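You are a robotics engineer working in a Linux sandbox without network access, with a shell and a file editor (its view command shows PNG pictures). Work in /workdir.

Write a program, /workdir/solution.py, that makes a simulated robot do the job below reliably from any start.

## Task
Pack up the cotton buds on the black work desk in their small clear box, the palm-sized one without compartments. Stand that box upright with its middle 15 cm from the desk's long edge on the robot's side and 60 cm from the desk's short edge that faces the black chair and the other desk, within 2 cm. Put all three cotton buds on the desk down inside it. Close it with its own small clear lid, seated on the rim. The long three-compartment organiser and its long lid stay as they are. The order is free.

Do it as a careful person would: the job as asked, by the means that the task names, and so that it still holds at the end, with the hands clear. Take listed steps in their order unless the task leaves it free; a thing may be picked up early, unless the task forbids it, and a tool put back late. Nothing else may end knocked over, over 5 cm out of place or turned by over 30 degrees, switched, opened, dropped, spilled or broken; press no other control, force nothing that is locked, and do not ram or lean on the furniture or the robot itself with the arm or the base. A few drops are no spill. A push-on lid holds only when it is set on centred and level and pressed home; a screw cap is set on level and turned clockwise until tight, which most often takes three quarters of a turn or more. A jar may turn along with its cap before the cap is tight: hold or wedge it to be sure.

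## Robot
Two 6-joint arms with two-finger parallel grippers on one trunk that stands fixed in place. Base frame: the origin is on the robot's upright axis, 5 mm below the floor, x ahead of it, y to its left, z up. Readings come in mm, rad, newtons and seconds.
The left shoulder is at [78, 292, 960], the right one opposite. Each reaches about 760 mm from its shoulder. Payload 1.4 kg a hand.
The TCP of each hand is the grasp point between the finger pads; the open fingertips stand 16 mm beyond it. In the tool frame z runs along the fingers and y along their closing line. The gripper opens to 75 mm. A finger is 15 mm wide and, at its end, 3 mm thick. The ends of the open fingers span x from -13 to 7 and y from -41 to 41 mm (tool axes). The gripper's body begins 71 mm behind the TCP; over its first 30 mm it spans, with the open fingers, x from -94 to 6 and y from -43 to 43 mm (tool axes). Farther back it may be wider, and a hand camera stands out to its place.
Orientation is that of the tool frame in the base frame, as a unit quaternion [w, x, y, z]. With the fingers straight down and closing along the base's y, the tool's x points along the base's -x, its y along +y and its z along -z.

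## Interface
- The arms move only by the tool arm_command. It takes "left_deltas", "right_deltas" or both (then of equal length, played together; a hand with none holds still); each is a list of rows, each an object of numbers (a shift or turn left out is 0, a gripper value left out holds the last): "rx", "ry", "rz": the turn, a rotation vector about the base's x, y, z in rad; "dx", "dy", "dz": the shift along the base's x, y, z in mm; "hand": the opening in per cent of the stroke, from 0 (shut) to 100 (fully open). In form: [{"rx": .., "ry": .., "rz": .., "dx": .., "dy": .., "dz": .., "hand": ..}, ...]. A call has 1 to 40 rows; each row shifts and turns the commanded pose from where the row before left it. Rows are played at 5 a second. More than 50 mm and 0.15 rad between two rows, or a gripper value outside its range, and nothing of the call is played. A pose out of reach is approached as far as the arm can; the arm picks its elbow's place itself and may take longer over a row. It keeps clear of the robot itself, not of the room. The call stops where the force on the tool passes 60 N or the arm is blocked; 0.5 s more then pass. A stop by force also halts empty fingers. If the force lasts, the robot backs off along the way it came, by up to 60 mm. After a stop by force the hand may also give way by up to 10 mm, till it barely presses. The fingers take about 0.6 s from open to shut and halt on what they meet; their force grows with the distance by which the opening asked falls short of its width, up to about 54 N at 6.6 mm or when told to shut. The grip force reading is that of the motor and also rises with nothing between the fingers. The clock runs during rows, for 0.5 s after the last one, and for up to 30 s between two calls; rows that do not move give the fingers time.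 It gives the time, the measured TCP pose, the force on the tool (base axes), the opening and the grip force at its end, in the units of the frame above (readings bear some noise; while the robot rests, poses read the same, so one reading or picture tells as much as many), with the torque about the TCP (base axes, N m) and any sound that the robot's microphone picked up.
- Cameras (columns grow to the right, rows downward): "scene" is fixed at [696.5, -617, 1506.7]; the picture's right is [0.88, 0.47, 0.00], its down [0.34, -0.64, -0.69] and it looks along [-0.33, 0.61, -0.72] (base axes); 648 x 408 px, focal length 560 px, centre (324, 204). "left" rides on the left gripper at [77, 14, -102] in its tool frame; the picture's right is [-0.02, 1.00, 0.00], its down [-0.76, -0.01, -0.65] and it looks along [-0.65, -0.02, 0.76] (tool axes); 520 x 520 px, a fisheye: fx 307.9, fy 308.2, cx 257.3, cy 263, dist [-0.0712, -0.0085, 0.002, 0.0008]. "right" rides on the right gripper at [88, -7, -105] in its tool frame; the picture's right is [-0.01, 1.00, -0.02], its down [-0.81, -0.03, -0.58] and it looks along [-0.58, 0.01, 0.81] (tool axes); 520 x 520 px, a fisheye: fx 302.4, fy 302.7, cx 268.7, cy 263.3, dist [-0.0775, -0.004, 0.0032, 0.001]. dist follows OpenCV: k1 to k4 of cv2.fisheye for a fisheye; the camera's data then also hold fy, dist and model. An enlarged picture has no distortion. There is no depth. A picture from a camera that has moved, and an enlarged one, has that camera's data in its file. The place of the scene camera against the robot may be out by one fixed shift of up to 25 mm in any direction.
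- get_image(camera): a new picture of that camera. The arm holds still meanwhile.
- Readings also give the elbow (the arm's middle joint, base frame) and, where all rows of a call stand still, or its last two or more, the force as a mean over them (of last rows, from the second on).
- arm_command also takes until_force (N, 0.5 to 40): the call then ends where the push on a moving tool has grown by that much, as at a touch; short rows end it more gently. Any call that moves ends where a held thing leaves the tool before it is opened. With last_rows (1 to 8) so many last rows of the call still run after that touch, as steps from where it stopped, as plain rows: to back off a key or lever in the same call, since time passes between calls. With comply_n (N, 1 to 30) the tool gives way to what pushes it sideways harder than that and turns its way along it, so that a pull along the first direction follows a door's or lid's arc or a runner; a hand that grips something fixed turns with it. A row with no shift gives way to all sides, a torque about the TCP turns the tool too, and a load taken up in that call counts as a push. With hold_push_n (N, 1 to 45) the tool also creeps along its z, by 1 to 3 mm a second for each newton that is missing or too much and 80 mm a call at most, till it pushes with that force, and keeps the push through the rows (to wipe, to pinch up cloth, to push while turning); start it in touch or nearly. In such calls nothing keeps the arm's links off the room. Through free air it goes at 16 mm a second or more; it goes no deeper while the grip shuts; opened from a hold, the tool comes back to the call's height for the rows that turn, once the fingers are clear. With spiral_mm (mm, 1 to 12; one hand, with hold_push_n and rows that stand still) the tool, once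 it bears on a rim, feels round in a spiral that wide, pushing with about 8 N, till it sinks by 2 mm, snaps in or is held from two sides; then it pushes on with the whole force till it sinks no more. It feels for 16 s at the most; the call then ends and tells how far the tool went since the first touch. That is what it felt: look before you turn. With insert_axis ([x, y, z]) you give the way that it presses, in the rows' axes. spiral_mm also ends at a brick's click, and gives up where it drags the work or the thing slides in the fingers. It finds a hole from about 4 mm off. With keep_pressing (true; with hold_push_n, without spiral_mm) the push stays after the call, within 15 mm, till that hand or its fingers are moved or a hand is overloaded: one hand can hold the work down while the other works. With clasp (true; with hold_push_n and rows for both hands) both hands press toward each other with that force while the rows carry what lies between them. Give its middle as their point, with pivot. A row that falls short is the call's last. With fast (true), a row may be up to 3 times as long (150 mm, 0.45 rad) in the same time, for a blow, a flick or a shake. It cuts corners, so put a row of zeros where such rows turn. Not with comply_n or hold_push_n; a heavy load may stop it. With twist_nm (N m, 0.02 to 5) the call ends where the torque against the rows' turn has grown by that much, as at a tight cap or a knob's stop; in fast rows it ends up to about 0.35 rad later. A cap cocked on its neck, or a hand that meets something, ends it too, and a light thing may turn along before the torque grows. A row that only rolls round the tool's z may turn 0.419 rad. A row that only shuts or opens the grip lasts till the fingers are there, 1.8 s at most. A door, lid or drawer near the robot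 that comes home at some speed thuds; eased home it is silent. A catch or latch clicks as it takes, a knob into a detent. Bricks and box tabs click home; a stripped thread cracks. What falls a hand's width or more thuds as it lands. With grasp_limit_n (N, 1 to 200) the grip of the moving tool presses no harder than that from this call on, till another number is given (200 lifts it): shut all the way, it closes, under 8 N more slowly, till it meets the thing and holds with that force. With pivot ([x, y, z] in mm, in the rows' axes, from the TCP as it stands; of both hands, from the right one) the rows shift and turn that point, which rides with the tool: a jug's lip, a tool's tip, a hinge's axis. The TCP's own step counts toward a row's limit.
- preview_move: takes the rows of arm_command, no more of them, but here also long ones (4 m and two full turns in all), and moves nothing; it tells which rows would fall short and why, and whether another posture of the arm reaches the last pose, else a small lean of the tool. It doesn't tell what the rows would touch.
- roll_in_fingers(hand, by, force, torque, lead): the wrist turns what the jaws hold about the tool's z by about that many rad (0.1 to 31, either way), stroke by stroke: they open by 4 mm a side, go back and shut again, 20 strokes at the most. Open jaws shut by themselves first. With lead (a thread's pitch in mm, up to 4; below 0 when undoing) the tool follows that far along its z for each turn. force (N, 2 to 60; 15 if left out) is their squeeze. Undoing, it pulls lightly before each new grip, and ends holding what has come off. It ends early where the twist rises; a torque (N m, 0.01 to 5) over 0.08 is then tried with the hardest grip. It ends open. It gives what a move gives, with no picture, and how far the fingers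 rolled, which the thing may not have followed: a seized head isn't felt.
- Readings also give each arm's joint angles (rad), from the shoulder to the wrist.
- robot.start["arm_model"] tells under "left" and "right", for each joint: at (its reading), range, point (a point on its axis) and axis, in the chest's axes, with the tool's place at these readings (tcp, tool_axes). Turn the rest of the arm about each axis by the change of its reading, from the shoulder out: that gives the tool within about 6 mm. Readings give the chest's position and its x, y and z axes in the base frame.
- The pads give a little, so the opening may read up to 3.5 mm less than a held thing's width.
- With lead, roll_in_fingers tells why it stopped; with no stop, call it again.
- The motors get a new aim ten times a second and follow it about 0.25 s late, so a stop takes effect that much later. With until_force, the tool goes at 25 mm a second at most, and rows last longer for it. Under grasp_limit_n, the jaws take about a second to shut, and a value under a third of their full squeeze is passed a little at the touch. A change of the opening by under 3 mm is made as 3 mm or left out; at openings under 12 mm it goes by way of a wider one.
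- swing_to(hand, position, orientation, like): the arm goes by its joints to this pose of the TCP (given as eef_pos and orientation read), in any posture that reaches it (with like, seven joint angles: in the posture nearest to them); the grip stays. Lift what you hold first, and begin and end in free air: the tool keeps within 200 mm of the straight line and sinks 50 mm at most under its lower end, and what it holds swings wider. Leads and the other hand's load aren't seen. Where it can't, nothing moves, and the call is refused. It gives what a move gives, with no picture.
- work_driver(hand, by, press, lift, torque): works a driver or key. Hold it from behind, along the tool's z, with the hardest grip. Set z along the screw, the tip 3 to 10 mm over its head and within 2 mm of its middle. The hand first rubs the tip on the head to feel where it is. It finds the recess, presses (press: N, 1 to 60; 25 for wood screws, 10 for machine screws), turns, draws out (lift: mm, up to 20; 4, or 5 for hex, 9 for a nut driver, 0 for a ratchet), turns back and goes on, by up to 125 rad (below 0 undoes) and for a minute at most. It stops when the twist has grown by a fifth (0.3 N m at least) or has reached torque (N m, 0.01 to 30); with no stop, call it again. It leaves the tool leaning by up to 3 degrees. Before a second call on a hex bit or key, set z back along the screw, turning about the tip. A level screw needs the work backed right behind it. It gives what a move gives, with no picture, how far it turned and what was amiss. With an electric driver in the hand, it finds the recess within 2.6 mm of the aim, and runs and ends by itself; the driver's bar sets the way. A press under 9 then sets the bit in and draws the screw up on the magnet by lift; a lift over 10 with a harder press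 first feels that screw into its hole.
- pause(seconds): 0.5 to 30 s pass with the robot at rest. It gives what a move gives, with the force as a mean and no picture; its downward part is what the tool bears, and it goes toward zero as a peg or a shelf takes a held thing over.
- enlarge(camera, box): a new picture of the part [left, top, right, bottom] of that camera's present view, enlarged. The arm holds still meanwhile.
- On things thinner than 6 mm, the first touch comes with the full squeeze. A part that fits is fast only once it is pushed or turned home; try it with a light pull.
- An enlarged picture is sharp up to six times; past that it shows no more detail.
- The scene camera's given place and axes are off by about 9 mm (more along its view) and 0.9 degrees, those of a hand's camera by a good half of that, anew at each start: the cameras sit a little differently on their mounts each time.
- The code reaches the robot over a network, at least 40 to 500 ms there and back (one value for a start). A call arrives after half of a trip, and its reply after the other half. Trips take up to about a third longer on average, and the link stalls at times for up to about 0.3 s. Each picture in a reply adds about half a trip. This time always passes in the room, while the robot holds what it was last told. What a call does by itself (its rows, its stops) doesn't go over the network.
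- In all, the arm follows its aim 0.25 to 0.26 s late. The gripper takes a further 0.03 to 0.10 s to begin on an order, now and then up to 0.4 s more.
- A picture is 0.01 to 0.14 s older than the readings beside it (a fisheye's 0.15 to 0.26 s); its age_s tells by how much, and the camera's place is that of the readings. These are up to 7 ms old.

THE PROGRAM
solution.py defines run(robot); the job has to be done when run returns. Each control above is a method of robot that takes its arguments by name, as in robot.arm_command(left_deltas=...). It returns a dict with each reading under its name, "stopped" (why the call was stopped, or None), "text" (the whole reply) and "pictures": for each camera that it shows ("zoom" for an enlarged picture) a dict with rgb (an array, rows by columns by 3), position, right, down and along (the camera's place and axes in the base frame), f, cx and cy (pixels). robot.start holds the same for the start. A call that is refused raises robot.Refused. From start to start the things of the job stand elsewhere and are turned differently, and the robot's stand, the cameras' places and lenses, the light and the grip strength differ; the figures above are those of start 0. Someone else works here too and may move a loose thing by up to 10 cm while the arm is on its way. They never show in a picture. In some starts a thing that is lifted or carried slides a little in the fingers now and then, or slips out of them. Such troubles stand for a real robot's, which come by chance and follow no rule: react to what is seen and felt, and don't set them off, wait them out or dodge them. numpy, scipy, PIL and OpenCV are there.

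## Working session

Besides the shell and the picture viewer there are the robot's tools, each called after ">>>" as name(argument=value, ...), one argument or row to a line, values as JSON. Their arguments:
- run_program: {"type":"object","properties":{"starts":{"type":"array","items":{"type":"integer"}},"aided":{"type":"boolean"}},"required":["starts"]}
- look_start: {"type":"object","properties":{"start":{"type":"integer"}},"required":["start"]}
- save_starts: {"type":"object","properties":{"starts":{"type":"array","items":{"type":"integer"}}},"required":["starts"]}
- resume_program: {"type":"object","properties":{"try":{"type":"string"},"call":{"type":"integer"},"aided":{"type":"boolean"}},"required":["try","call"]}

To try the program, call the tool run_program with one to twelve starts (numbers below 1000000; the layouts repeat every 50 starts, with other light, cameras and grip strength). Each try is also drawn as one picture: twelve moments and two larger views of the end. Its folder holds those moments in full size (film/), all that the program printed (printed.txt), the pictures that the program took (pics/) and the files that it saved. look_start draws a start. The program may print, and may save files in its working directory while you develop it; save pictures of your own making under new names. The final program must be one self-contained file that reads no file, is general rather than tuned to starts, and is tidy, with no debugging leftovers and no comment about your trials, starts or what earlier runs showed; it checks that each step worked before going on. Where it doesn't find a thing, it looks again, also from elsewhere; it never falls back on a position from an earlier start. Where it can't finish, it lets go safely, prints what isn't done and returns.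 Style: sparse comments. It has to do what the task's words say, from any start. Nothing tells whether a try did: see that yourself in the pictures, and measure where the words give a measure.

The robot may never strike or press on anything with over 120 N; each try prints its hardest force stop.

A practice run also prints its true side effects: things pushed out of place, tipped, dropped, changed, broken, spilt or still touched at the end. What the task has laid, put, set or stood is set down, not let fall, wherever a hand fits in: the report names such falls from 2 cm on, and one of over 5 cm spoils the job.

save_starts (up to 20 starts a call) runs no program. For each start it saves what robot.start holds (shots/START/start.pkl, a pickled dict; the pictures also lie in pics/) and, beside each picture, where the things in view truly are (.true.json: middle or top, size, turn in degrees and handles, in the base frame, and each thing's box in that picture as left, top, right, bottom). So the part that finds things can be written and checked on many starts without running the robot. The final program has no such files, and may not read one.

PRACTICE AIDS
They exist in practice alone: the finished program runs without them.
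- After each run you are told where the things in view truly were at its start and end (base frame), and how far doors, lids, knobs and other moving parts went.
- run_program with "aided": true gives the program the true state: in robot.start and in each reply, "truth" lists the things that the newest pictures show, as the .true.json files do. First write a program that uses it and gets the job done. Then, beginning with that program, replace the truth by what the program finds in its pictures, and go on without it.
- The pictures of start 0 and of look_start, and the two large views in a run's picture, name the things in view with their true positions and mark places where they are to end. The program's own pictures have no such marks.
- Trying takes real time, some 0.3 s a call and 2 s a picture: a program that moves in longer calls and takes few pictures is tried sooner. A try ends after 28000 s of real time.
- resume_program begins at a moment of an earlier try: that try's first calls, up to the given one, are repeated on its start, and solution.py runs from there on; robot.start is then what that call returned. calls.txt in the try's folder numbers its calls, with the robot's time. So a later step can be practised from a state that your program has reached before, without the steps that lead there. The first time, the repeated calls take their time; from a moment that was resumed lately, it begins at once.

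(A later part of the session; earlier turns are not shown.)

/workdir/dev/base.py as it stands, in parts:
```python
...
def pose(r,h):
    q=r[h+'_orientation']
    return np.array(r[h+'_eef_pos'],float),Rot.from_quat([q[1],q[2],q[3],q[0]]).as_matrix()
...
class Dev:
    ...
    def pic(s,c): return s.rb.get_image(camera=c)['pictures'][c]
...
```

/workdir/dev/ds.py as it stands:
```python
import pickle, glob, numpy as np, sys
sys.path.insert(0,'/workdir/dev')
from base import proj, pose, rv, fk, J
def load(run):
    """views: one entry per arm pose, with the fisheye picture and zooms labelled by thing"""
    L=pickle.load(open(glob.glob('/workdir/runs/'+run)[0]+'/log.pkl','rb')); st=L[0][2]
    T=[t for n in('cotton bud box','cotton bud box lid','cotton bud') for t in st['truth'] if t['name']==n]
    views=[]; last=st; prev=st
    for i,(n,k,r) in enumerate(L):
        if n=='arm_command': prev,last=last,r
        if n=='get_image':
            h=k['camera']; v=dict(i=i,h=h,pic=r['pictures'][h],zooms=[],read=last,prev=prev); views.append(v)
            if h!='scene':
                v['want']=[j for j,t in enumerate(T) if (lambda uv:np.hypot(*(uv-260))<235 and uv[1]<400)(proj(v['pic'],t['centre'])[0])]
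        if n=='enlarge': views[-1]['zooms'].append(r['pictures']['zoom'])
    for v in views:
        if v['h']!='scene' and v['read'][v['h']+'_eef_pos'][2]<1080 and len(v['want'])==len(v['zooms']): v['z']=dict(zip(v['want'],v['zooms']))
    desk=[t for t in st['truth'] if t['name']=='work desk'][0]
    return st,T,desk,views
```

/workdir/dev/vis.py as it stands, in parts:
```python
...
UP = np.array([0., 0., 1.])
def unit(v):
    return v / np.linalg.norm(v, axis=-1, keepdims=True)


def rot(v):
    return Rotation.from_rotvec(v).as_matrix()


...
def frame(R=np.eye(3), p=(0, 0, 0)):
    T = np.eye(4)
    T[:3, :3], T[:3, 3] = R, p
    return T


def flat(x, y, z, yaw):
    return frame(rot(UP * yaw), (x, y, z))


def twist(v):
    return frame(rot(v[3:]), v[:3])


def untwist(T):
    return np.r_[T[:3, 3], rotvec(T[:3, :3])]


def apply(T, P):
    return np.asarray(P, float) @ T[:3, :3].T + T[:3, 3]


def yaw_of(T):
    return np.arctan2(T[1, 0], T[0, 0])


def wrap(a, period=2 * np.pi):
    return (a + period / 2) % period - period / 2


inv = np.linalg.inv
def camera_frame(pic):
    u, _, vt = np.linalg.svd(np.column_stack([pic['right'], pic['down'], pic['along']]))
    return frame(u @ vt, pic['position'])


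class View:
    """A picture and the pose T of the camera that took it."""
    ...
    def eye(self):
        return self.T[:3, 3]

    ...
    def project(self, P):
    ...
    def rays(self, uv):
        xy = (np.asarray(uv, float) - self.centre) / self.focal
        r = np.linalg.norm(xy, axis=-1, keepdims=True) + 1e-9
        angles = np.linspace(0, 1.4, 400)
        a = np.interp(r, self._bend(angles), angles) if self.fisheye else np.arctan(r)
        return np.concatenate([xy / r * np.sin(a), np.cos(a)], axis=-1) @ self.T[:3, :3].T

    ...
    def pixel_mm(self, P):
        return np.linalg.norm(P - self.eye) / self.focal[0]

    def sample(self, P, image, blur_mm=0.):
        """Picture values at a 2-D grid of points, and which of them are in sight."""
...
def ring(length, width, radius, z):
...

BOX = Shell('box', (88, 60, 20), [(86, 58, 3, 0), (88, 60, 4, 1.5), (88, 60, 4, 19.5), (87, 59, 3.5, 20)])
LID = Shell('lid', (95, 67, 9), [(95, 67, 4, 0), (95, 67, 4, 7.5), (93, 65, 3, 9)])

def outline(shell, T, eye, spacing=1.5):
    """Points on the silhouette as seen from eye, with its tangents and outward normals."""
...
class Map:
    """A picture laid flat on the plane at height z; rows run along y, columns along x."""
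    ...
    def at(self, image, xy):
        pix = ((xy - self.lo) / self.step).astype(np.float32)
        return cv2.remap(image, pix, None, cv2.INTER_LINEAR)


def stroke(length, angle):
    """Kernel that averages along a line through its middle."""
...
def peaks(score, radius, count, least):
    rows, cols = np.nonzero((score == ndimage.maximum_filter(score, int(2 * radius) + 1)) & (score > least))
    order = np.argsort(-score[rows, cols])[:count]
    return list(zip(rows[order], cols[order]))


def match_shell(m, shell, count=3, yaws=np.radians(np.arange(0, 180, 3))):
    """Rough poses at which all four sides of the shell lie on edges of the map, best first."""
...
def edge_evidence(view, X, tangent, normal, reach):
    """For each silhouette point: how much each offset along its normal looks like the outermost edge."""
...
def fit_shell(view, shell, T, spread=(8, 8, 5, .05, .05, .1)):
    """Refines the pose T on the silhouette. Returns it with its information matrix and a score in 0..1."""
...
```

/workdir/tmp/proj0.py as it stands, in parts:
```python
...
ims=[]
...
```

View /workdir/tmp/a.png

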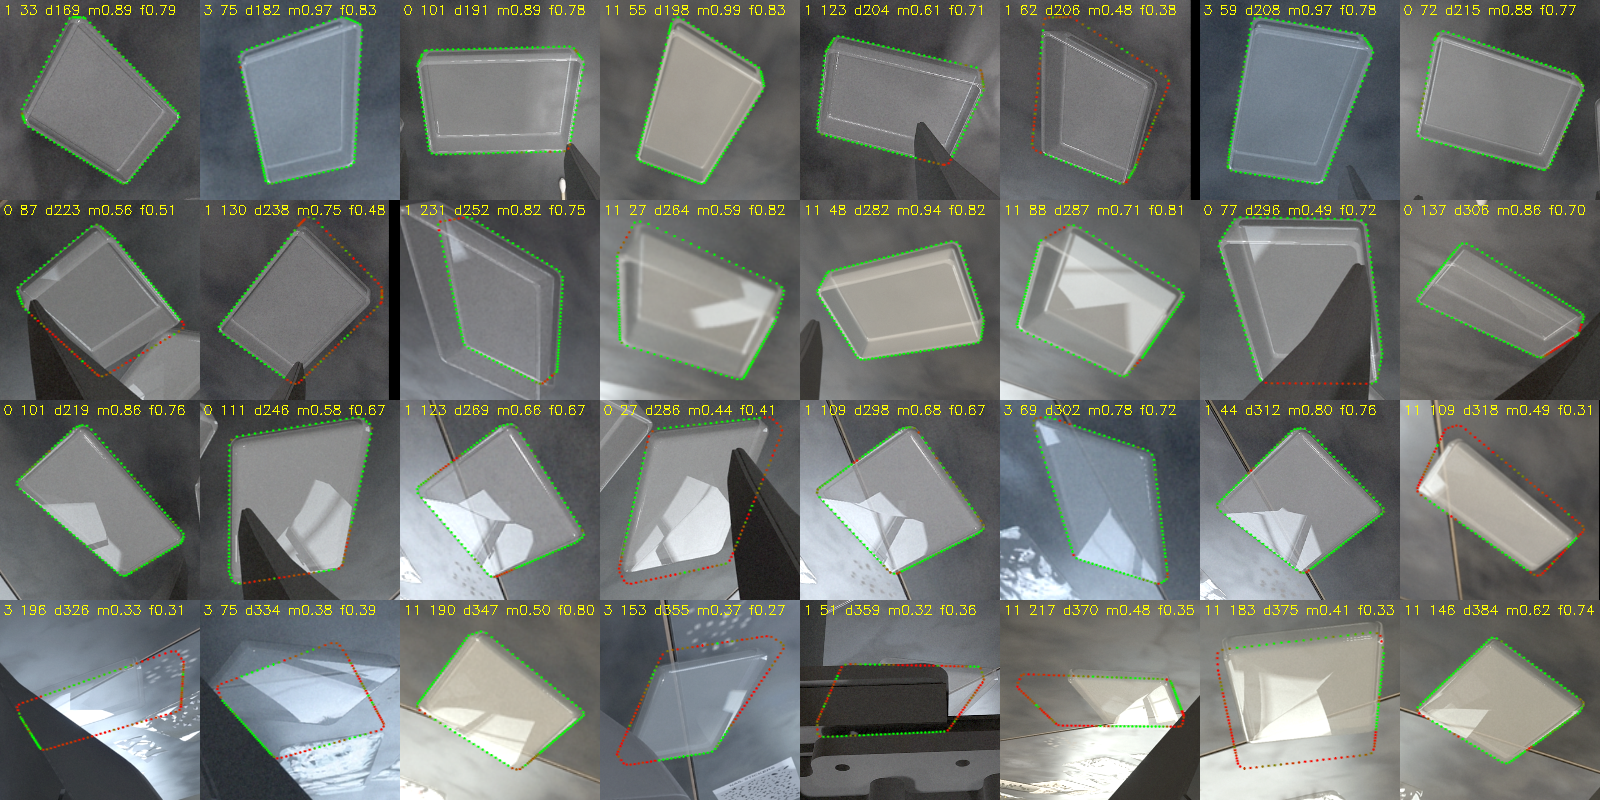

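```bash
cd /workdir; cat >> dev/vis.py <<'E'


BUD_LENGTH = 73.


def match_buds(m, count=6):
    """Rough poses of bright, thin strokes as long as a bud, best first."""
    level = np.log(m.grey + 25)
    width = 2 * int(5 / m.step) + 1
    disc = cv2.getStructuringElement(cv2.MORPH_ELLIPSE, (width, width))
    ridge = np.tanh(cv2.morphologyEx(level, cv2.MORPH_TOPHAT, disc) / 0.6) * m.valid
    xy = m.P[..., :2]
    best, best_yaw = np.zeros_like(ridge), np.zeros_like(ridge)
    for yaw in np.radians(np.arange(0, 180, 3)):
        u = np.array([np.cos(yaw), np.sin(yaw)])
        line = cv2.filter2D(ridge, -1, stroke(14 / m.step, yaw))
        on = np.min([m.at(line, xy + u * s) for s in (-26, -13, 0, 13, 26)], axis=0)
        past = np.mean([m.at(line, xy + u * s) for s in (-52, 52)], axis=0)
        beside = np.mean([m.at(line, xy + u * s + u[::-1] * (-t, t)) for s in (-13, 13) for t in (-6, 6)], axis=0)
        score = on - 0.7 * past - beside
        best_yaw[score > best] = yaw
        best = np.maximum(best, score)
    return [(best[p], flat(*m.P[p], best_yaw[p])) for p in peaks(best, 12 / m.step, count, 0.12)]


def fit_bud(view, T):
    """The two ends of the bud that lies near T, on T's plane, and a score in 0..1 for its looks."""
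    s, t = np.arange(-58, 58, 0.25), np.arange(-7, 7.1, 0.25)
    grid = np.dstack(np.meshgrid(s, t) + (np.zeros((len(t), len(s))),))
    for _ in range(3):
        rgb, seen = view.sample(apply(T, grid), view.rgb)
        grey = cv2.GaussianBlur(rgb.mean(axis=2), (0, 0), 1.5)
        ground = np.maximum(np.median(grey[:8], axis=0), np.median(grey[-8:], axis=0))
        excess = np.maximum(grey - ground, 0)
        height = excess[abs(t) < 4].max(axis=0)
        typical = np.median(height[abs(s) < 25])
        labels, _ = ndimage.label(ndimage.binary_closing(height > 0.45 * typical, np.ones(7)))
        run = labels == labels[len(s) // 2]
        if typical < 12 or not labels[len(s) // 2] or run.sum() < 160:
            return None, 0.
        mass = np.maximum(excess - 0.4 * height, 0)[:, run] + 1e-9
        slope, offset = np.polyfit(s[run], t @ mass / mass.sum(axis=0), 1)
        a, b = s[run][[0, -1]]
        ends = apply(T, [(a, offset + slope * a, 0), (b, offset + slope * b, 0)])
        T = T @ flat((a + b) / 2, offset + slope * (a + b) / 2, 0, np.arctan(slope))
    if not seen[len(t) // 2, (s > a - 2) & (s < b + 2)].all():
        return None, 0.
    bulk = excess.sum(axis=0)
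    core = rgb[abs(t) < 0.8].mean(axis=0)
    warmth = np.log((core[:, 0] + 5) / (core[:, 2] + 5))
    heads, stick = [abs(s - c) < 2.5 for c in (a + 6.5, b - 6.5)], abs(s - (a + b) / 2) < 15
    thicker = min(bulk[h].mean() for h in heads) / np.median(bulk[stick])
    paler = np.median(warmth[stick]) - max(warmth[h].mean() for h in heads)
    fit_bud.dbg = b - a, thicker, paler, typical
    marks = (1.4 - abs(b - a - BUD_LENGTH) / 12, (thicker - 1) / 0.4, 0.4 + paler / 0.1)
    return ends, float(np.prod(np.clip(marks, 0, 1)))
E
cat > tmp/f2.py <<'E'
import sys,time; sys.path.insert(0,'dev')
from ds import *
from vis import *
np.set_printoptions(precision=2,suppress=True,linewidth=200)
out={}; stats=[]
for s in (0,1,3,11):
    st,T,desk,views=load(f'006_start{s}'); zd=desk['top'][2]
    for v in views:
        for j,z in v.get('z',{}).items():
            V=View(z,camera_frame(z)); c=np.array(T[j]['centre']); yaw=np.radians(T[j]['yaw'])
            d=V.eye-c
            if d[2]/np.linalg.norm(d)<.5: continue
            if j<2:
                shell=(BOX,LID)[j]; best=(0,)
                for dz in(-20,-10,0,10,20):
                    cc=c-d*(-dz)/d[2]
                    m=Map(V,zd+dz,cc[:2]-110,cc[:2]+110,2.)
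                    for a,b in match_shell(m,shell,1,yaw+np.radians(np.arange(-9,10,3))):
                        Tf,info,sc=fit_shell(V,shell,b)
                        if sc>best[0]: best=(sc,Tf,info)
                if best[0]>.66: out[s,v['i'],j]=best
            else:
                m=Map(V,zd+2,c[:2]-110,c[:2]+110,1.5)
                for a,b in match_buds(m,3):
                    if np.linalg.norm(b[:2,3]-c[:2])>50 or abs(wrap(yaw_of(b)-yaw,np.pi))>.3: continue
                    e,sc=fit_bud(V,b)
                    if e is not None: stats.append((a,sc)+fit_bud.dbg)
                    if sc>.3: out[s,v['i'],j]=(sc,V.project(e if (e[1]-e[0])@[np.cos(yaw),np.sin(yaw),0]>0 else e[::-1])); break
pickle.dump(out,open('tmp/fits.pkl','wb'))
print(np.percentile(stats,[0,5,25,50,75,95,100],axis=0),len(stats),len(out))
E
time python3 tmp/f2.py
```

```text
[[  0.19   0.    49.     0.62  -0.02  22.2 ]
 [  0.48   0.    68.5    1.2    0.02  57.32]
 [  0.69   0.88  72.     2.06   0.13  87.67]
 [  0.76   1.    73.5    2.25   0.18 113.65]
 [  0.81   1.    75.     2.45   0.2  152.56]
 [  0.87   1.    85.5    2.74   0.21 178.75]
 [  0.91   1.    91.     2.97   0.22 197.85]] 177 271
real	3m39.345s
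user	3m37.981s
sys	0m0.552s
```

```bash
cd /workdir; cat >> dev/vis.py <<'E'


def find_tip(view, near):
    """Pixel of the end of the dark finger that is expected at near (view and near in the tool's frame)."""
    grey = cv2.GaussianBlur(view.grey, (0, 0), 1.5)
    dark = np.percentile(grey, 4)
    pixel = view.pixel_mm(near)
    size = 2 * int(0.6 / pixel) + 1
    outward = unit(np.diff(view.project([near, near + UP]), axis=0)[0])
    tips = []
    for factor in (1.4, 1.7, 2.0):
        mask = cv2.morphologyEx(np.uint8(grey < dark * factor + 3), cv2.MORPH_OPEN,
                                cv2.getStructuringElement(cv2.MORPH_ELLIPSE, (size, size)))
        labels, count = ndimage.label(mask)
        if not count:
            continue
        pix = np.argwhere(labels == 1 + np.argmax(np.bincount(labels.ravel())[1:]))[:, ::-1]
        reach = pix @ outward
        end = pix[reach > reach.max() - 1 / pixel].mean(axis=0)
        tips.append(end + outward * (reach.max() - end @ outward))
    return np.median(tips, axis=0) if tips else None
E
cat > tmp/f3.py <<'E'
import sys,time; sys.path.insert(0,'dev')
from ds import *
from vis import *
from scipy.optimize import least_squares
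np.set_printoptions(precision=2,suppress=True,linewidth=200)
def mount(st,h):
    p,R=pose(st,h); return inv(frame(R,p))@camera_frame(st['pictures'][h])
out={}; ims=[]
for s in (0,1,3,11):
    st,T,desk,views=load(f'006_start{s}')
    for a,b in((views[0],views[1]),(views[2],views[3])):
        h=a['h']; M=mount(st,h); obs=[]; w=a['read'][h+'_grip_width']
        for v,z,y in((a,a['zooms'][1],-w/2-1),(a,a['zooms'][2],w/2+1),(b,b['zooms'][1],0)):
            C=M@inv(camera_frame(v['pic']))@camera_frame(z)
            V=View(z,C); P=np.array([6,y,16.]); uv=find_tip(V,P); obs.append((V,P,uv))
            im=z['rgb'][:,:,::-1].copy(); cv2.circle(im,tuple(np.int32(uv)),3,(0,0,255),-1); x,y_=np.int32(uv); ims.append(cv2.getRectSubPix(im,(120,120),(float(x),float(y_))))
        def res(x):
            D=M@twist(x)@inv(M); r=[]
            for V,P,uv in obs: r+=list((V.project(apply(inv(D),P))-uv)*V.pixel_mm(P)/.2)
            return np.r_[r,x[:3]/4,x[3:]/.007]
        o=least_squares(res,np.zeros(6),x_scale=[1,1,1,.01,.01,.01]); print(s,h,o.x[:3],np.degrees(o.x[3:]),'res mm',o.fun[:6]*.2)
        out[s,h]=(o.x,[(V.T,V.pic['f'],P,V.rays(uv)) for V,P,uv in obs])
pickle.dump(out,open('tmp/tips.pkl','wb'))
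cv2.imwrite('tmp/a.png',np.vstack([np.hstack(ims[:12]),np.hstack(ims[12:])]))
E
python3 tmp/f3.py
```

```text
0 right [3.19 1.65 0.15] [-0.04 -0.02 -0.05] res mm [-0.07 -0.11 -0.07 -0.12  0.16  0.24]
0 left [3.53 2.23 4.73] [-0.07  0.34 -0.13] res mm [ 0.13 -0.06  0.11 -0.11 -0.24  0.18]
1 right [ -1.54   4.37 -11.36] [-0.09 -0.07  0.06] res mm [-0.08 -0.06  0.04 -0.04  0.04  0.12]
1 left [-0.81 -5.6  16.66] [0.11 0.09 0.29] res mm [ 0.1  -0.11 -0.01 -0.01 -0.1   0.11]
3 right [-1.11  0.05  0.62] [ 0.01 -0.1   0.31] res mm [-0.03 -0.15 -0.04 -0.04  0.07  0.19]
3 left [-2.58  6.01 -0.61] [-0.14 -0.03  0.07] res mm [ 0.02 -0.09  0.03 -0.06 -0.06  0.17]
11 right [1.6  1.71 7.72] [-0.08  0.15 -0.26] res mm [ 0.08 -0.02  0.02 -0.11 -0.1   0.14]
11 left [1.   0.9  3.27] [-0.02  0.19 -0.08] res mm [ 0.09 -0.07  0.05 -0.09 -0.15  0.16]
```

View /workdir/tmp/a.png

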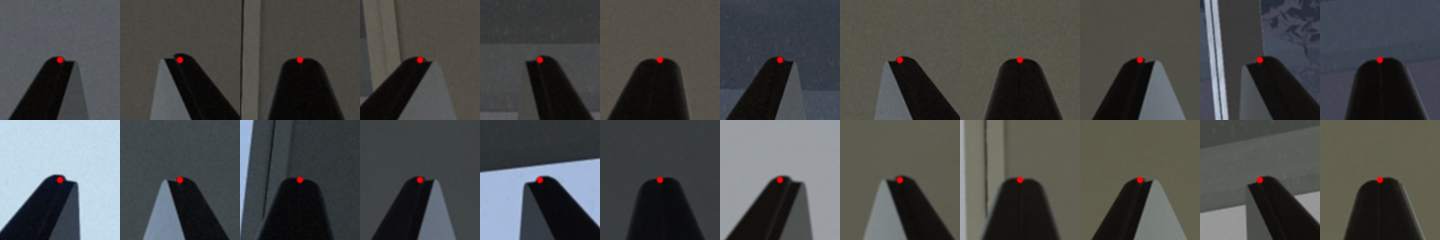

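```bash
cd /workdir; cat > tmp/ba.py <<'E'
import sys,time; sys.path.insert(0,'dev')
from ds import *
from vis import *
from scipy.optimize import least_squares
np.set_printoptions(precision=2,suppress=True,linewidth=220)
fits=pickle.load(open('tmp/fits.pkl','rb')); tips=pickle.load(open('tmp/tips.pkl','rb'))
def mount(st,h):
    p,R=pose(st,h); return inv(frame(R,p))@camera_frame(st['pictures'][h])
def chain(m,q):
    T=np.eye(4); T[2,3]=960; ax=[];pt=[]
    for j,qq in zip(J,q):
        a=unit(np.array(m['axis'][j])); p=np.array(m['point'][j]); ax.append(T[:3,:3]@a); pt.append(apply(T,p))
        R=rot(a*(qq-m['at'][j])); T=T@frame(R,p-R@p)
    return np.array(ax),np.array(pt),T@frame(np.array(m['tool_axes']).T,m['tcp'])
def basis(m,q,tcp,dq,opts):
    ax,pt,T=chain(m,q)
    Jm=np.c_[np.cross(ax,tcp-pt),ax].T   # 6x6 world twist at tcp
    # rough gravity torque
    masses=[(1,(pt[1]+pt[2])/2,1.2),(2,(pt[2]+pt[3])/2,1.0),(3,pt[3],.4),(4,pt[4],.4),(5,apply(T,[-40,0,-90]),.7)]
    tau=np.array([sum(ms*np.cross(c-pt[k],[0,0,-9.81e-3])@ax[k] for b,c,ms in masses if b>=k) for k in range(6)])
    B=[Jm]; pr=[np.full(6,.04)]
    if 'sag' in opts: B.append((Jm*tau)[:,1:]); pr.append(np.array([.01,.01,.03,.05,.05]))
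    if 'lash' in opts: B.append(Jm*np.sign(dq)); pr.append(np.full(6,.01))
    if 'gsign' in opts: B.append((Jm*np.tanh(tau/.05))[:,4:]); pr.append(np.full(2,.01))
    if 'gain' in opts: B.append(Jm*(q-[0.3,.8,1.3,1,1.57,0])); pr.append(np.full(6,.02))
    if 'base' in opts:
        B.append(np.r_[np.eye(3),np.zeros((3,3))]); pr.append(np.full(3,5.))
        B.append(np.c_[np.cross(np.eye(3)[:2],tcp-pt[0]),np.eye(3)[:2]].T); pr.append(np.full(2,.02))
    if 'tool' in opts:
        R=T[:3,:3]; B.append(np.block([[R,0*R],[0*R,R]])); pr.append(np.array([8,8,8,.04,.04,.04]))
    return np.hstack(B),np.concatenate(pr)
def solve(s,opts,verbose=False):
    st,T,desk,views=load(f'006_start{s}'); zd=desk['top'][2]; obs=[]; Ms={h:mount(st,h) for h in('left','right')}; npar=0; vs=[]
    for v in views:
        js=[j for j in v.get('z',{}) if (s,v['i'],j) in fits]
        if not js: continue
        h=v['h']; C=camera_frame(v['pic']); tool=C@inv(Ms[h]); q=np.array(v['read'][h+'_joint angles'])[J]; dq=q-np.array(v['prev'][h+'_joint angles'])[J]
        B,pr=basis(st['arm_model'][h],q,tool[:3,3],dq,opts); npar=len(pr); o=[]
        for j in js:
            z=v['z'][j]; Cz=camera_frame(z); f=fits[s,v['i'],j]
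            if j<2:
                w,U=np.linalg.eigh(f[2]); o.append((j,inv(C)@f[1],(U*np.sqrt(np.maximum(w,0))).T))
            else: o.append((j,View(z,inv(C)@Cz).rays(f[1]),None))
        vs.append((h,tool,B,o,q,v['i']))
    H={'left':0,'right':1}; n=npar+6
    free='free' in opts
    def cams(x,k):
        h,tool,B,o,q,i=vs[k]; a=x[H[h]*n:][:n]; d=B@a[6:]
        if free: d=d+x[2*n+16+6*k:][:6]
        t=frame(rot(d[3:])@tool[:3,:3],tool[:3,3]+d[:3]); return t@Ms[h]@twist(a[:6]),d
    def res(x):
        ob=x[2*n:][:15].reshape(5,3); dz=x[2*n+15]; r=[]
        O=[flat(t['centre'][0]+a[0],t['centre'][1]+a[1],zd+dz+(2.2 if j>1 else 0),np.radians(t['yaw'])+a[2]) for j,(t,a) in enumerate(zip(T,ob))]
        for k,(h,tool,B,o,q,i) in enumerate(vs):
            C,d=cams(x,k)
            for j,m,W in o:
                if j<2:
                    E=inv(C@m)@O[j]
                    if E[0,0]<0: E=E@flat(0,0,0,np.pi)
                    r.append(W@untwist(E))
                else:
                    P=apply(inv(C)@O[j],[(-36.5,0,0),(36.5,0,0)]); r.append((np.cross(P,m)/.4).ravel())
        nd=sum(map(len,r))
        for h in H:
            a=x[H[h]*n:][:n]; r+=[a[6:]/pr,a[:3]/[4,4,9],a[3:6]/.008]; D=Ms[h]@twist(a[:6])@inv(Ms[h])
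            for Tc,f,P,ray in tips[s,h][1]: r.append(np.cross(apply(inv(D),P)-Tc[:3,3],ray)/.3)
        r+=[(ob/[.3,.3,.005]).ravel(),[dz/.3]]
        if free: r.append((x[2*n+16:].reshape(-1,6)/[2,2,2,.008,.008,.008]).ravel())
        res.nd=nd
        return np.concatenate(r)
    x0=np.zeros(2*n+16+(6*len(vs) if free else 0))
    for h in H: x0[H[h]*n:][:6]=tips[s,h][0]
    o=least_squares(res,x0,x_scale='jac',loss='soft_l1',f_scale=2,max_nfev=14)
    r=np.abs(o.fun[:res.nd])
    print(s,opts,'cost %.0f'%o.cost,'median|r| %.2f p90 %.2f'%(np.median(r),np.percentile(r,90)),len(vs))
    if verbose:
        for h in H:
            a=o.x[H[h]*n:][:n]; print('  ',h,'cam',a[:3],np.degrees(a[3:6]),'off',np.degrees(a[6:12]),'rest',np.where(pr[6:]<1,np.degrees(a[12:]),a[12:]))
            D=np.array([cams(o.x,k)[1] for k in range(len(vs)) if vs[k][0]==h]); D[:,3:]=np.degrees(D[:,3:]); print('      tool err mean',D.mean(0),'sd',D.std(0))
    return o,vs
if __name__=='__main__':
  for s in(0,1,3,11):
    for opts in([],['sag'],['sag','lash'],['sag','gsign'],['sag','gain'],['sag','base'],['sag','tool']): solve(s,opts,opts==['sag'])
E
time python3 tmp/ba.py
```

```text
0 [] cost 1175 median|r| 1.30 p90 4.65 35
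0 ['sag'] cost 1278 median|r| 1.27 p90 4.84 35
   left cam [3.35 3.15 1.36] [0.04 0.71 0.02] off [-0.37  0.02 -0.03 -0.35 -0.16  0.3 ] rest [ 0.01 -0.01  0.33 -4.58  8.34]
      tool err mean [ 1.55  1.64 -0.58 -0.21 -0.13  0.65] sd [0.54 0.37 0.32 0.07 0.11 0.06]
   right cam [ 2.5   0.63 -3.76] [-0.64  0.35 -0.86] off [ 0.22 -0.35 -0.18 -1.12  0.04 -2.27] rest [ 0.03 -0.05  0.2  -5.42  4.21]
      tool err mean [ 5.74  2.64  1.51  0.44 -1.43  2.48] sd [1.49 1.62 0.76 0.39 0.15 0.02]
0 ['sag', 'lash'] cost 894 median|r| 1.05 p90 3.47 35
0 ['sag', 'gsign'] cost 1175 median|r| 1.28 p90 4.46 35
0 ['sag', 'gain'] cost 1001 median|r| 1.21 p90 3.98 35
0 ['sag', 'base'] cost 885 median|r| 1.05 p90 3.68 35
0 ['sag', 'tool'] cost 1288 median|r| 1.35 p90 4.87 35
1 [] cost 1954 median|r| 1.68 p90 5.93 32
1 ['sag'] cost 1696 median|r| 1.32 p90 5.90 32
   left cam [-0.77 -5.06 15.78] [0.32 0.04 0.34] off [ 0.71 -2.    1.08  1.5   2.59  1.48] rest [ 0.15 -0.06  1.23 -0.27  0.56]
      tool err mean [-8.68  6.74  0.27  3.02  0.63  1.12] sd [1.64 1.88 2.41 0.24 0.65 0.33]
   right cam [ -1.98   3.58 -13.64] [-0.44  0.01  0.26] off [ 0.63 -1.68  1.09  2.02  1.12 -1.08] rest [ 0.13 -0.18  1.31  0.52  2.49]
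      tool err mean [-9.41 -4.82  1.43 -2.16  1.24  1.54] sd [1.22 1.55 1.84 0.33 0.31 0.17]
1 ['sag', 'lash'] cost 1221 median|r| 1.31 p90 4.26 32
1 ['sag', 'gsign'] cost 1739 median|r| 1.42 p90 6.20 32
1 ['sag', 'gain'] cost 1600 median|r| 1.59 p90 5.75 32
1 ['sag', 'base'] cost 1647 median|r| 1.48 p90 6.45 32
1 ['sag', 'tool'] cost 1920 median|r| 1.61 p90 7.21 32
3 [] cost 815 median|r| 1.23 p90 3.88 35
3 ['sag'] cost 692 median|r| 1.04 p90 3.44 35
   left cam [-2.53  4.16 -3.52] [-0.9  -0.11  0.33] off [-0.21 -0.06  0.05 -0.48 -0.31 -1.86] rest [ 0.02 -0.02  0.43 -4.09  1.62]
      tool err mean [ 1.64  1.   -1.15 -0.18 -0.17 -1.65] sd [0.94 0.72 0.51 0.27 0.09 0.02]
   right cam [-0.71  0.28 -3.47] [-0.39 -0.26 -0.46] off [-0.51 -0.31  0.17 -0.59 -1.3   0.16] rest [ 0.03  0.02  0.27 -3.35  3.79]
      tool err mean [ 0.85  0.29 -0.93  1.25  0.22 -0.48] sd [0.3  0.39 0.71 0.13 0.33 0.2 ]
3 ['sag', 'lash'] cost 769 median|r| 1.15 p90 4.01 35
3 ['sag', 'gsign'] cost 852 median|r| 1.22 p90 4.47 35
3 ['sag', 'gain'] cost 767 median|r| 1.21 p90 4.23 35
3 ['sag', 'base'] cost 629 median|r| 1.00 p90 3.59 35
3 ['sag', 'tool'] cost 741 median|r| 1.18 p90 3.92 35
11 [] cost 2396 median|r| 1.80 p90 8.42 36
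11 ['sag'] cost 2210 median|r| 1.73 p90 8.25 36
   left cam [ 1.83 -1.01 -2.74] [-1.03  0.15  0.11] off [-1.48 -0.2  -0.33 -0.4  -1.54 -0.84] rest [ 0.05 -0.03  0.49  2.66 -2.13]
      tool err mean [ 5.38  4.76 -0.13 -1.37  0.12  0.44] sd [1.78 1.38 1.28 0.17 0.52 0.19]
   right cam [3.   0.67 1.25] [-1.22 -0.44 -0.08] off [ 0.57 -0.69 -0.25 -2.05 -0.22  4.22] rest [ 0.08 -0.08  0.07  0.32 -5.43]
      tool err mean [ 5.9  10.83  1.7   1.88 -1.92 -3.51] sd [2.68 2.41 2.14 0.68 0.57 0.15]
11 ['sag', 'lash'] cost 1721 median|r| 1.42 p90 5.69 36
11 ['sag', 'gsign'] cost 2100 median|r| 1.71 p90 7.37 36
11 ['sag', 'gain'] cost 1899 median|r| 1.73 p90 8.10 36
11 ['sag', 'base'] cost 1874 median|r| 1.63 p90 7.84 36
11 ['sag', 'tool'] cost 2578 median|r| 2.00 p90 9.71 36
real	1m28.248s
user	1m58.724s
sys	0m1.115s
```

```bash
cd /workdir; cat > tmp/shape.py <<'E'
import sys,time; sys.path.insert(0,'dev')
from ds import *
from vis import *
np.set_printoptions(precision=2,suppress=True,linewidth=220)
fits=pickle.load(open('tmp/fits.pkl','rb'))
data={0:[],1:[]}
for s in(0,1,3,11):
    st,T,desk,views=load(f'006_start{s}')
    for v in views:
        for j in(0,1):
            f=fits.get((s,v['i'],j))
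            if f is None or f[0]<.72: continue
            z=v['z'][j]; V=View(z,camera_frame(z)); sh=(BOX,LID)[j]
            if np.linalg.norm(V.eye-f[1][:3,3])>(300,400)[j]: continue
            Tf,info,sc=fit_shell(V,sh,f[1]); X,t,n=outline(sh,Tf,V.eye,1.); ss,ev,seen=edge_evidence(V,X,t,n,1.5)
            off=(ev**4@ss)/(np.sum(ev**4,1)+1e-12); ok=(ev.max(1)>.5)&seen
            data[j].append((V.eye,Tf,(X+n*off[:,None])[ok]))
def dist(pts,T,eye,E):
    P=apply(T,pts); w=unit(P.mean(0)-eye); u=unit(np.cross(w,T[:3,0])); B=np.c_[u,np.cross(w,u),w]
    a=(P-eye)@B; b=(E-eye)@B; A=a[:,:2]/a[:,2:]; Bq=b[:,:2]/b[:,2:]
    H=A[cv2.convexHull(np.float32(A*1e3),returnPoints=False)[:,0]]; e=unit(np.roll(H,-1,0)-H); n=np.c_[e[:,1],-e[:,0]]; n*=np.sign(np.sum(n*(H-H.mean(0)),1))[:,None]
    return (Bq@n.T-np.sum(n*H,1)).max(1)*b[:,2]
def box(p): return [(88-p[0]-2*p[4],60-p[1]-2*p[4],p[2]-p[4],0),(88-p[0],60-p[1],p[2],p[4]),(88,60+p[6],p[3],20-p[5]),(88-2*p[5],60+p[6]-2*p[5],p[3]-p[5],20)]
def lid(p): return [(95-2*p[4],67+p[6]-2*p[4],p[2]-p[4],0),(95,67+p[6],p[2],p[4]),(95-p[0],67+p[6]-p[1],p[3],9-p[5]),(95-p[0]-2*p[5],67+p[6]-p[1]-2*p[5],p[3]-p[5],9)]
for j,fn in((0,box),(1,lid)):
    D=data[j]; p=np.array([0,0,4,4,.6,.6,0.]); p0=p.copy(); Ts=[d[1] for d in D]
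    mk=lambda p:np.vstack([ring(*r) for r in fn(p)])
    for it in range(12):
        Hs=np.eye(7)/1.5**2; g=-(p-p0)/1.5**2; keep=[]; allr=[]
        for k,(eye,_,E) in enumerate(D):
            r=dist(mk(p),Ts[k],eye,E); allr+=list(r); w=1/(1+(r/.15)**2)/.5**2
            Jp=np.array([(dist(mk(p+d),Ts[k],eye,E)-r)/.01 for d in np.eye(7)*.01]).T
            sc=np.array([.01]*3+[1e-4]*3); Jt=np.array([(dist(mk(p),Ts[k]@twist(d),eye,E)-r)/e for d,e in zip(np.diag(sc),sc)]).T
            A=np.linalg.inv(Jt.T@(Jt*w[:,None])+np.diag([1e-3]*3+[10]*3)); Bm=Jt.T@(Jp*w[:,None]); gt=-Jt.T@(w*r)
            Hs+=Jp.T@(Jp*w[:,None])-Bm.T@A@Bm; g+=-Jp.T@(w*r)-Bm.T@A@gt; keep.append((A,Bm,gt))
        dp=np.linalg.solve(Hs,g); p=p+dp; p[4:6]=np.maximum(p[4:6],.05)
        Ts=[T@twist(A@(gt-Bm@dp)) for T,(A,Bm,gt) in zip(Ts,keep)]
        if it in(0,5,11): print(j,len(D),p,'sd',np.sqrt(np.diag(inv(Hs))),'med',np.median(np.abs(allr)).round(3),np.percentile(np.abs(allr),90).round(3))
    print(np.array(fn(p)))
E
time python3 tmp/shape.py
```

```text
0 44 [ 0.08  0.02  3.88  3.95  1.24  0.81 -0.03] sd [0.12 0.09 0.15 0.09 0.35 0.33 0.04] med 0.085 0.336
0 44 [ 0.01 -0.09  4.07  3.88  1.22  1.14 -0.06] sd [0.1  0.07 0.11 0.09 0.31 0.3  0.04] med 0.034 0.125
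0 44 [-0.   -0.09  4.08  3.88  1.2   1.17 -0.06] sd [0.1  0.07 0.11 0.09 0.31 0.3  0.04] med 0.034 0.125
[[85.59 57.68  2.88  0.  ]
 [88.   60.09  4.08  1.2 ]
 [88.   59.94  3.88 18.83]
 [85.67 57.61  2.72 20.  ]]
1 11 [0.35 0.4  4.48 4.2  0.05 2.01 0.13] sd [0.28 0.38 0.37 0.44 0.78 0.84 0.41] med 0.279 0.513
1 11 [ 0.71  0.29  4.73  4.7   0.05  2.51 -0.08] sd [0.24 0.29 0.28 0.23 0.48 0.48 0.3 ] med 0.083 0.346
1 11 [ 0.71  0.28  4.75  4.74  0.05  2.51 -0.09] sd [0.24 0.28 0.27 0.23 0.46 0.46 0.3 ] med 0.081 0.375
[[94.9  66.81  4.7   0.  ]
 [95.   66.91  4.75  0.05]
 [94.29 66.63  4.74  6.49]
 [89.27 61.61  2.23  9.  ]]
real	0m13.813s
user	0m12.943s
sys	0m0.319s
```

```bash
cd /workdir; python3 - <<'E'
s=open('dev/vis.py').read()
s=s.replace("[(86, 58, 3, 0), (88, 60, 4, 1.5), (88, 60, 4, 19.5), (87, 59, 3.5, 20)]","[(85.6, 57.6, 2.8, 0), (88, 60, 4, 1.2), (88, 60, 4, 18.8), (85.6, 57.6, 2.8, 20)]")
s=s.replace("[(95, 67, 4, 0), (95, 67, 4, 7.5), (93, 65, 3, 9)]","[(94.6, 66.6, 4.5, 0), (94.6, 66.6, 4.5, 6.5), (90, 62, 2.3, 9)]")
open('dev/vis.py','w').write(s)
E
cat > tmp/refit.py <<'E'
import sys,time; sys.path.insert(0,'dev')
from ds import *
from vis import *
fits=pickle.load(open('tmp/fits.pkl','rb'))
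for s in(0,1,3,11):
    st,T,desk,views=load(f'006_start{s}')
    for v in views:
        for j in(0,1):
            f=fits.get((s,v['i'],j))
            if f is None: continue
            z=v['z'][j]; V=View(z,camera_frame(z)); Tf,info,sc=fit_shell(V,(BOX,LID)[j],f[1],(20,20,20,.1,.1,.1)); fits[s,v['i'],j]=(sc,Tf,info)
pickle.dump(fits,open('tmp/fits.pkl','wb'))
E
python3 tmp/refit.py
python3 - <<'E'
s=open('/workdir/tmp/ba.py').read()
s=s.replace("""    o=least_squares(res,x0,x_scale='jac',loss='soft_l1',f_scale=2,max_nfev=14)
""","""    class o: pass
    x=x0
    for it in range(3):
        r0=res(x); Jx=np.array([(res(x+d)-r0)/1e-5 for d in np.eye(len(x))*1e-5]).T; d=np.zeros(len(x))
        for k in range(15):
            r=r0+Jx@d; w=np.ones(len(r))
            if it or k: w[:res.nd]=1/(1+(r[:res.nd]/3)**2)
            d=-np.linalg.solve(Jx.T@(Jx*w[:,None]),Jx.T@(w*r0))
        x=x+d
    o.x=x; o.fun=res(x); o.cost=np.sum(4.5*np.log1p((o.fun[:res.nd]/3)**2))+.5*np.sum(o.fun[res.nd:]**2)
    if free:
        D=x[2*n+16:].reshape(-1,6); D=D*[1,1,1,57.3,57.3,57.3]; good=[len(v[3])>=2 and v[3][0][0]==0 for v in vs]; print('   free sd',D[good].std(0),sum(good))
""")
s=s.replace("for opts in([],['sag'],['sag','lash'],['sag','gsign'],['sag','gain'],['sag','base'],['sag','tool']): solve(s,opts,opts==['sag'])","for opts in([],['sag'],['sag','lash'],['sag','gsign'],['sag','gain'],['sag','base'],['sag','tool'],['sag','lash','base'],['sag','free']): solve(s,opts,opts==['sag','lash'])")
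open('/workdir/tmp/ba.py','w').write(s)
E
time python3 tmp/ba.py
```

```text
0 [] cost 1025 median|r| 1.25 p90 5.13 35
0 ['sag'] cost 742 median|r| 1.06 p90 3.57 35
0 ['sag', 'lash'] cost 553 median|r| 0.94 p90 2.86 35
   left cam [1.81 3.35 5.  ] [ 0.35  1.07 -0.05] off [-0.53 -1.63  0.68 -0.95 -0.82 -0.37] rest [ 0.1   0.05  1.07 -4.53  2.05 -0.16  0.01  0.02  0.04 -0.02 -0.08]
      tool err mean [-0.57  2.01  0.66 -0.71 -0.19  0.06] sd [1.28 1.23 0.64 0.12 0.39 0.26]
   right cam [ 2.56  2.05 -0.16] [ 0.16  0.27 -0.24] off [ 0.33 -4.76  2.65 -3.23  0.01 -2.56] rest [ 0.24  0.08  0.39 -0.57 -0.96 -0.08 -0.07 -0.07 -0.03 -0.02  0.13]
      tool err mean [ 1.06  1.34  2.69  0.76 -2.27  2.87] sd [1.87 1.04 1.29 0.55 0.4  0.14]
0 ['sag', 'gsign'] cost 727 median|r| 1.04 p90 3.65 35
0 ['sag', 'gain'] cost 614 median|r| 0.93 p90 3.04 35
0 ['sag', 'base'] cost 551 median|r| 0.80 p90 2.70 35
0 ['sag', 'tool'] cost 725 median|r| 1.05 p90 3.74 35
0 ['sag', 'lash', 'base'] cost 237 median|r| 0.52 p90 1.78 35
   free sd [0.75 1.45 1.02 0.21 0.16 0.16] 18
0 ['sag', 'free'] cost 150 median|r| 0.33 p90 1.21 35
1 [] cost 1772 median|r| 2.15 p90 9.19 32
1 ['sag'] cost 1464 median|r| 1.77 p90 8.03 32
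1 ['sag', 'lash'] cost 977 median|r| 1.24 p90 5.07 32
   left cam [-0.59 -5.27 16.74] [ 0.19 -0.14  0.7 ] off [0.21 1.33 0.54 2.11 2.62 1.78] rest [ 0.01 -0.5   2.1   7.89  1.01 -0.25 -0.01  0.04  0.1   0.12  0.01]
      tool err mean [-0.56  6.44 -1.77  3.07  0.77  1.95] sd [2.55 2.13 2.4  0.27 0.72 0.4 ]
   right cam [ -0.97   2.79 -12.53] [-0.76 -0.21 -0.21] off [-0.15  1.2  -2.82  2.3   0.48 -1.88] rest [  0.     0.21   1.2  -14.01  -2.31  -0.3   -0.02  -0.02  -0.03  -0.14  -0.24]
      tool err mean [-0.81 -5.3  -0.88 -1.56  1.45  1.47] sd [1.73 2.2  1.48 0.53 0.25 0.25]
1 ['sag', 'gsign'] cost 1458 median|r| 1.74 p90 8.05 32
1 ['sag', 'gain'] cost 1114 median|r| 1.35 p90 6.02 32
1 ['sag', 'base'] cost 820 median|r| 0.99 p90 4.63 32
1 ['sag', 'tool'] cost 1438 median|r| 1.69 p90 8.11 32
1 ['sag', 'lash', 'base'] cost 582 median|r| 0.81 p90 3.23 32
   free sd [1.38 2.67 1.01 0.51 0.22 0.26] 15
1 ['sag', 'free'] cost 316 median|r| 0.43 p90 1.45 32
3 [] cost 586 median|r| 1.11 p90 3.27 35
3 ['sag'] cost 486 median|r| 0.94 p90 3.12 35
3 ['sag', 'lash'] cost 350 median|r| 0.72 p90 2.37 35
   left cam [-2.25  5.02 -1.67] [-0.54 -0.17  0.06] off [-0.02 -1.03  0.74 -0.76 -0.16 -1.77] rest [ 0.08 -0.08  0.84 -2.27  0.95 -0.15 -0.    0.02 -0.03  0.08  0.02]
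      tool err mean [ 0.96  0.16  0.11 -0.11 -0.43 -1.77] sd [1.06 0.93 0.66 0.27 0.18 0.14]
   right cam [-0.38 -0.07 -0.25] [-0.06 -0.3  -0.32] off [-0.39 -2.18  0.98 -1.06 -1.16  0.08] rest [ 0.11  0.05  0.57 -0.87  0.91 -0.08  0.01  0.02 -0.03  0.01 -0.05]
      tool err mean [-0.74 -0.08  1.98  1.26 -0.18 -0.33] sd [0.79 0.92 0.86 0.08 0.4  0.2 ]
3 ['sag', 'gsign'] cost 485 median|r| 0.92 p90 3.02 35
3 ['sag', 'gain'] cost 433 median|r| 0.87 p90 2.90 35
3 ['sag', 'base'] cost 378 median|r| 0.84 p90 2.54 35
3 ['sag', 'tool'] cost 465 median|r| 0.89 p90 2.92 35
3 ['sag', 'lash', 'base'] cost 231 median|r| 0.57 p90 1.73 35
   free sd [0.95 1.37 1.28 0.17 0.24 0.13] 16
3 ['sag', 'free'] cost 123 median|r| 0.31 p90 1.07 35
11 [] cost 1631 median|r| 1.65 p90 9.12 36
11 ['sag'] cost 1152 median|r| 1.26 p90 6.22 36
11 ['sag', 'lash'] cost 989 median|r| 1.07 p90 5.67 36
   left cam [ 0.24 -0.65  1.39] [-0.64  0.56 -0.2 ] off [-0.51 -1.95 -1.82 -1.28 -1.12 -0.86] rest [ 0.13  0.57  0.09  0.88 -1.87 -0.07  0.01 -0.   -0.01 -0.12 -0.03]
      tool err mean [ 1.16  0.36  0.11 -1.16 -0.44 -0.49] sd [0.95 0.63 1.31 0.21 0.55 0.16]
   right cam [3.11 0.92 4.81] [-0.49 -0.55 -0.16] off [ 0.33 -5.78  1.5  -4.24 -0.6   4.32] rest [ 0.29  0.51 -0.78  0.86 -3.68 -0.06 -0.05 -0.01 -0.21 -0.14 -0.07]
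      tool err mean [-1.59  6.69  1.57  2.47 -2.36 -3.78] sd [2.58 2.18 1.79 0.85 0.91 0.24]
11 ['sag', 'gsign'] cost 1140 median|r| 1.22 p90 6.18 36
11 ['sag', 'gain'] cost 878 median|r| 1.16 p90 4.60 36
11 ['sag', 'base'] cost 794 median|r| 1.01 p90 4.03 36
11 ['sag', 'tool'] cost 1123 median|r| 1.25 p90 5.90 36
11 ['sag', 'lash', 'base'] cost 454 median|r| 0.69 p90 2.52 36
   free sd [0.91 2.42 1.47 0.29 0.32 0.19] 12
11 ['sag', 'free'] cost 191 median|r| 0.30 p90 1.22 36
real	0m46.431s
user	0m55.596s
sys	0m1.444s
```

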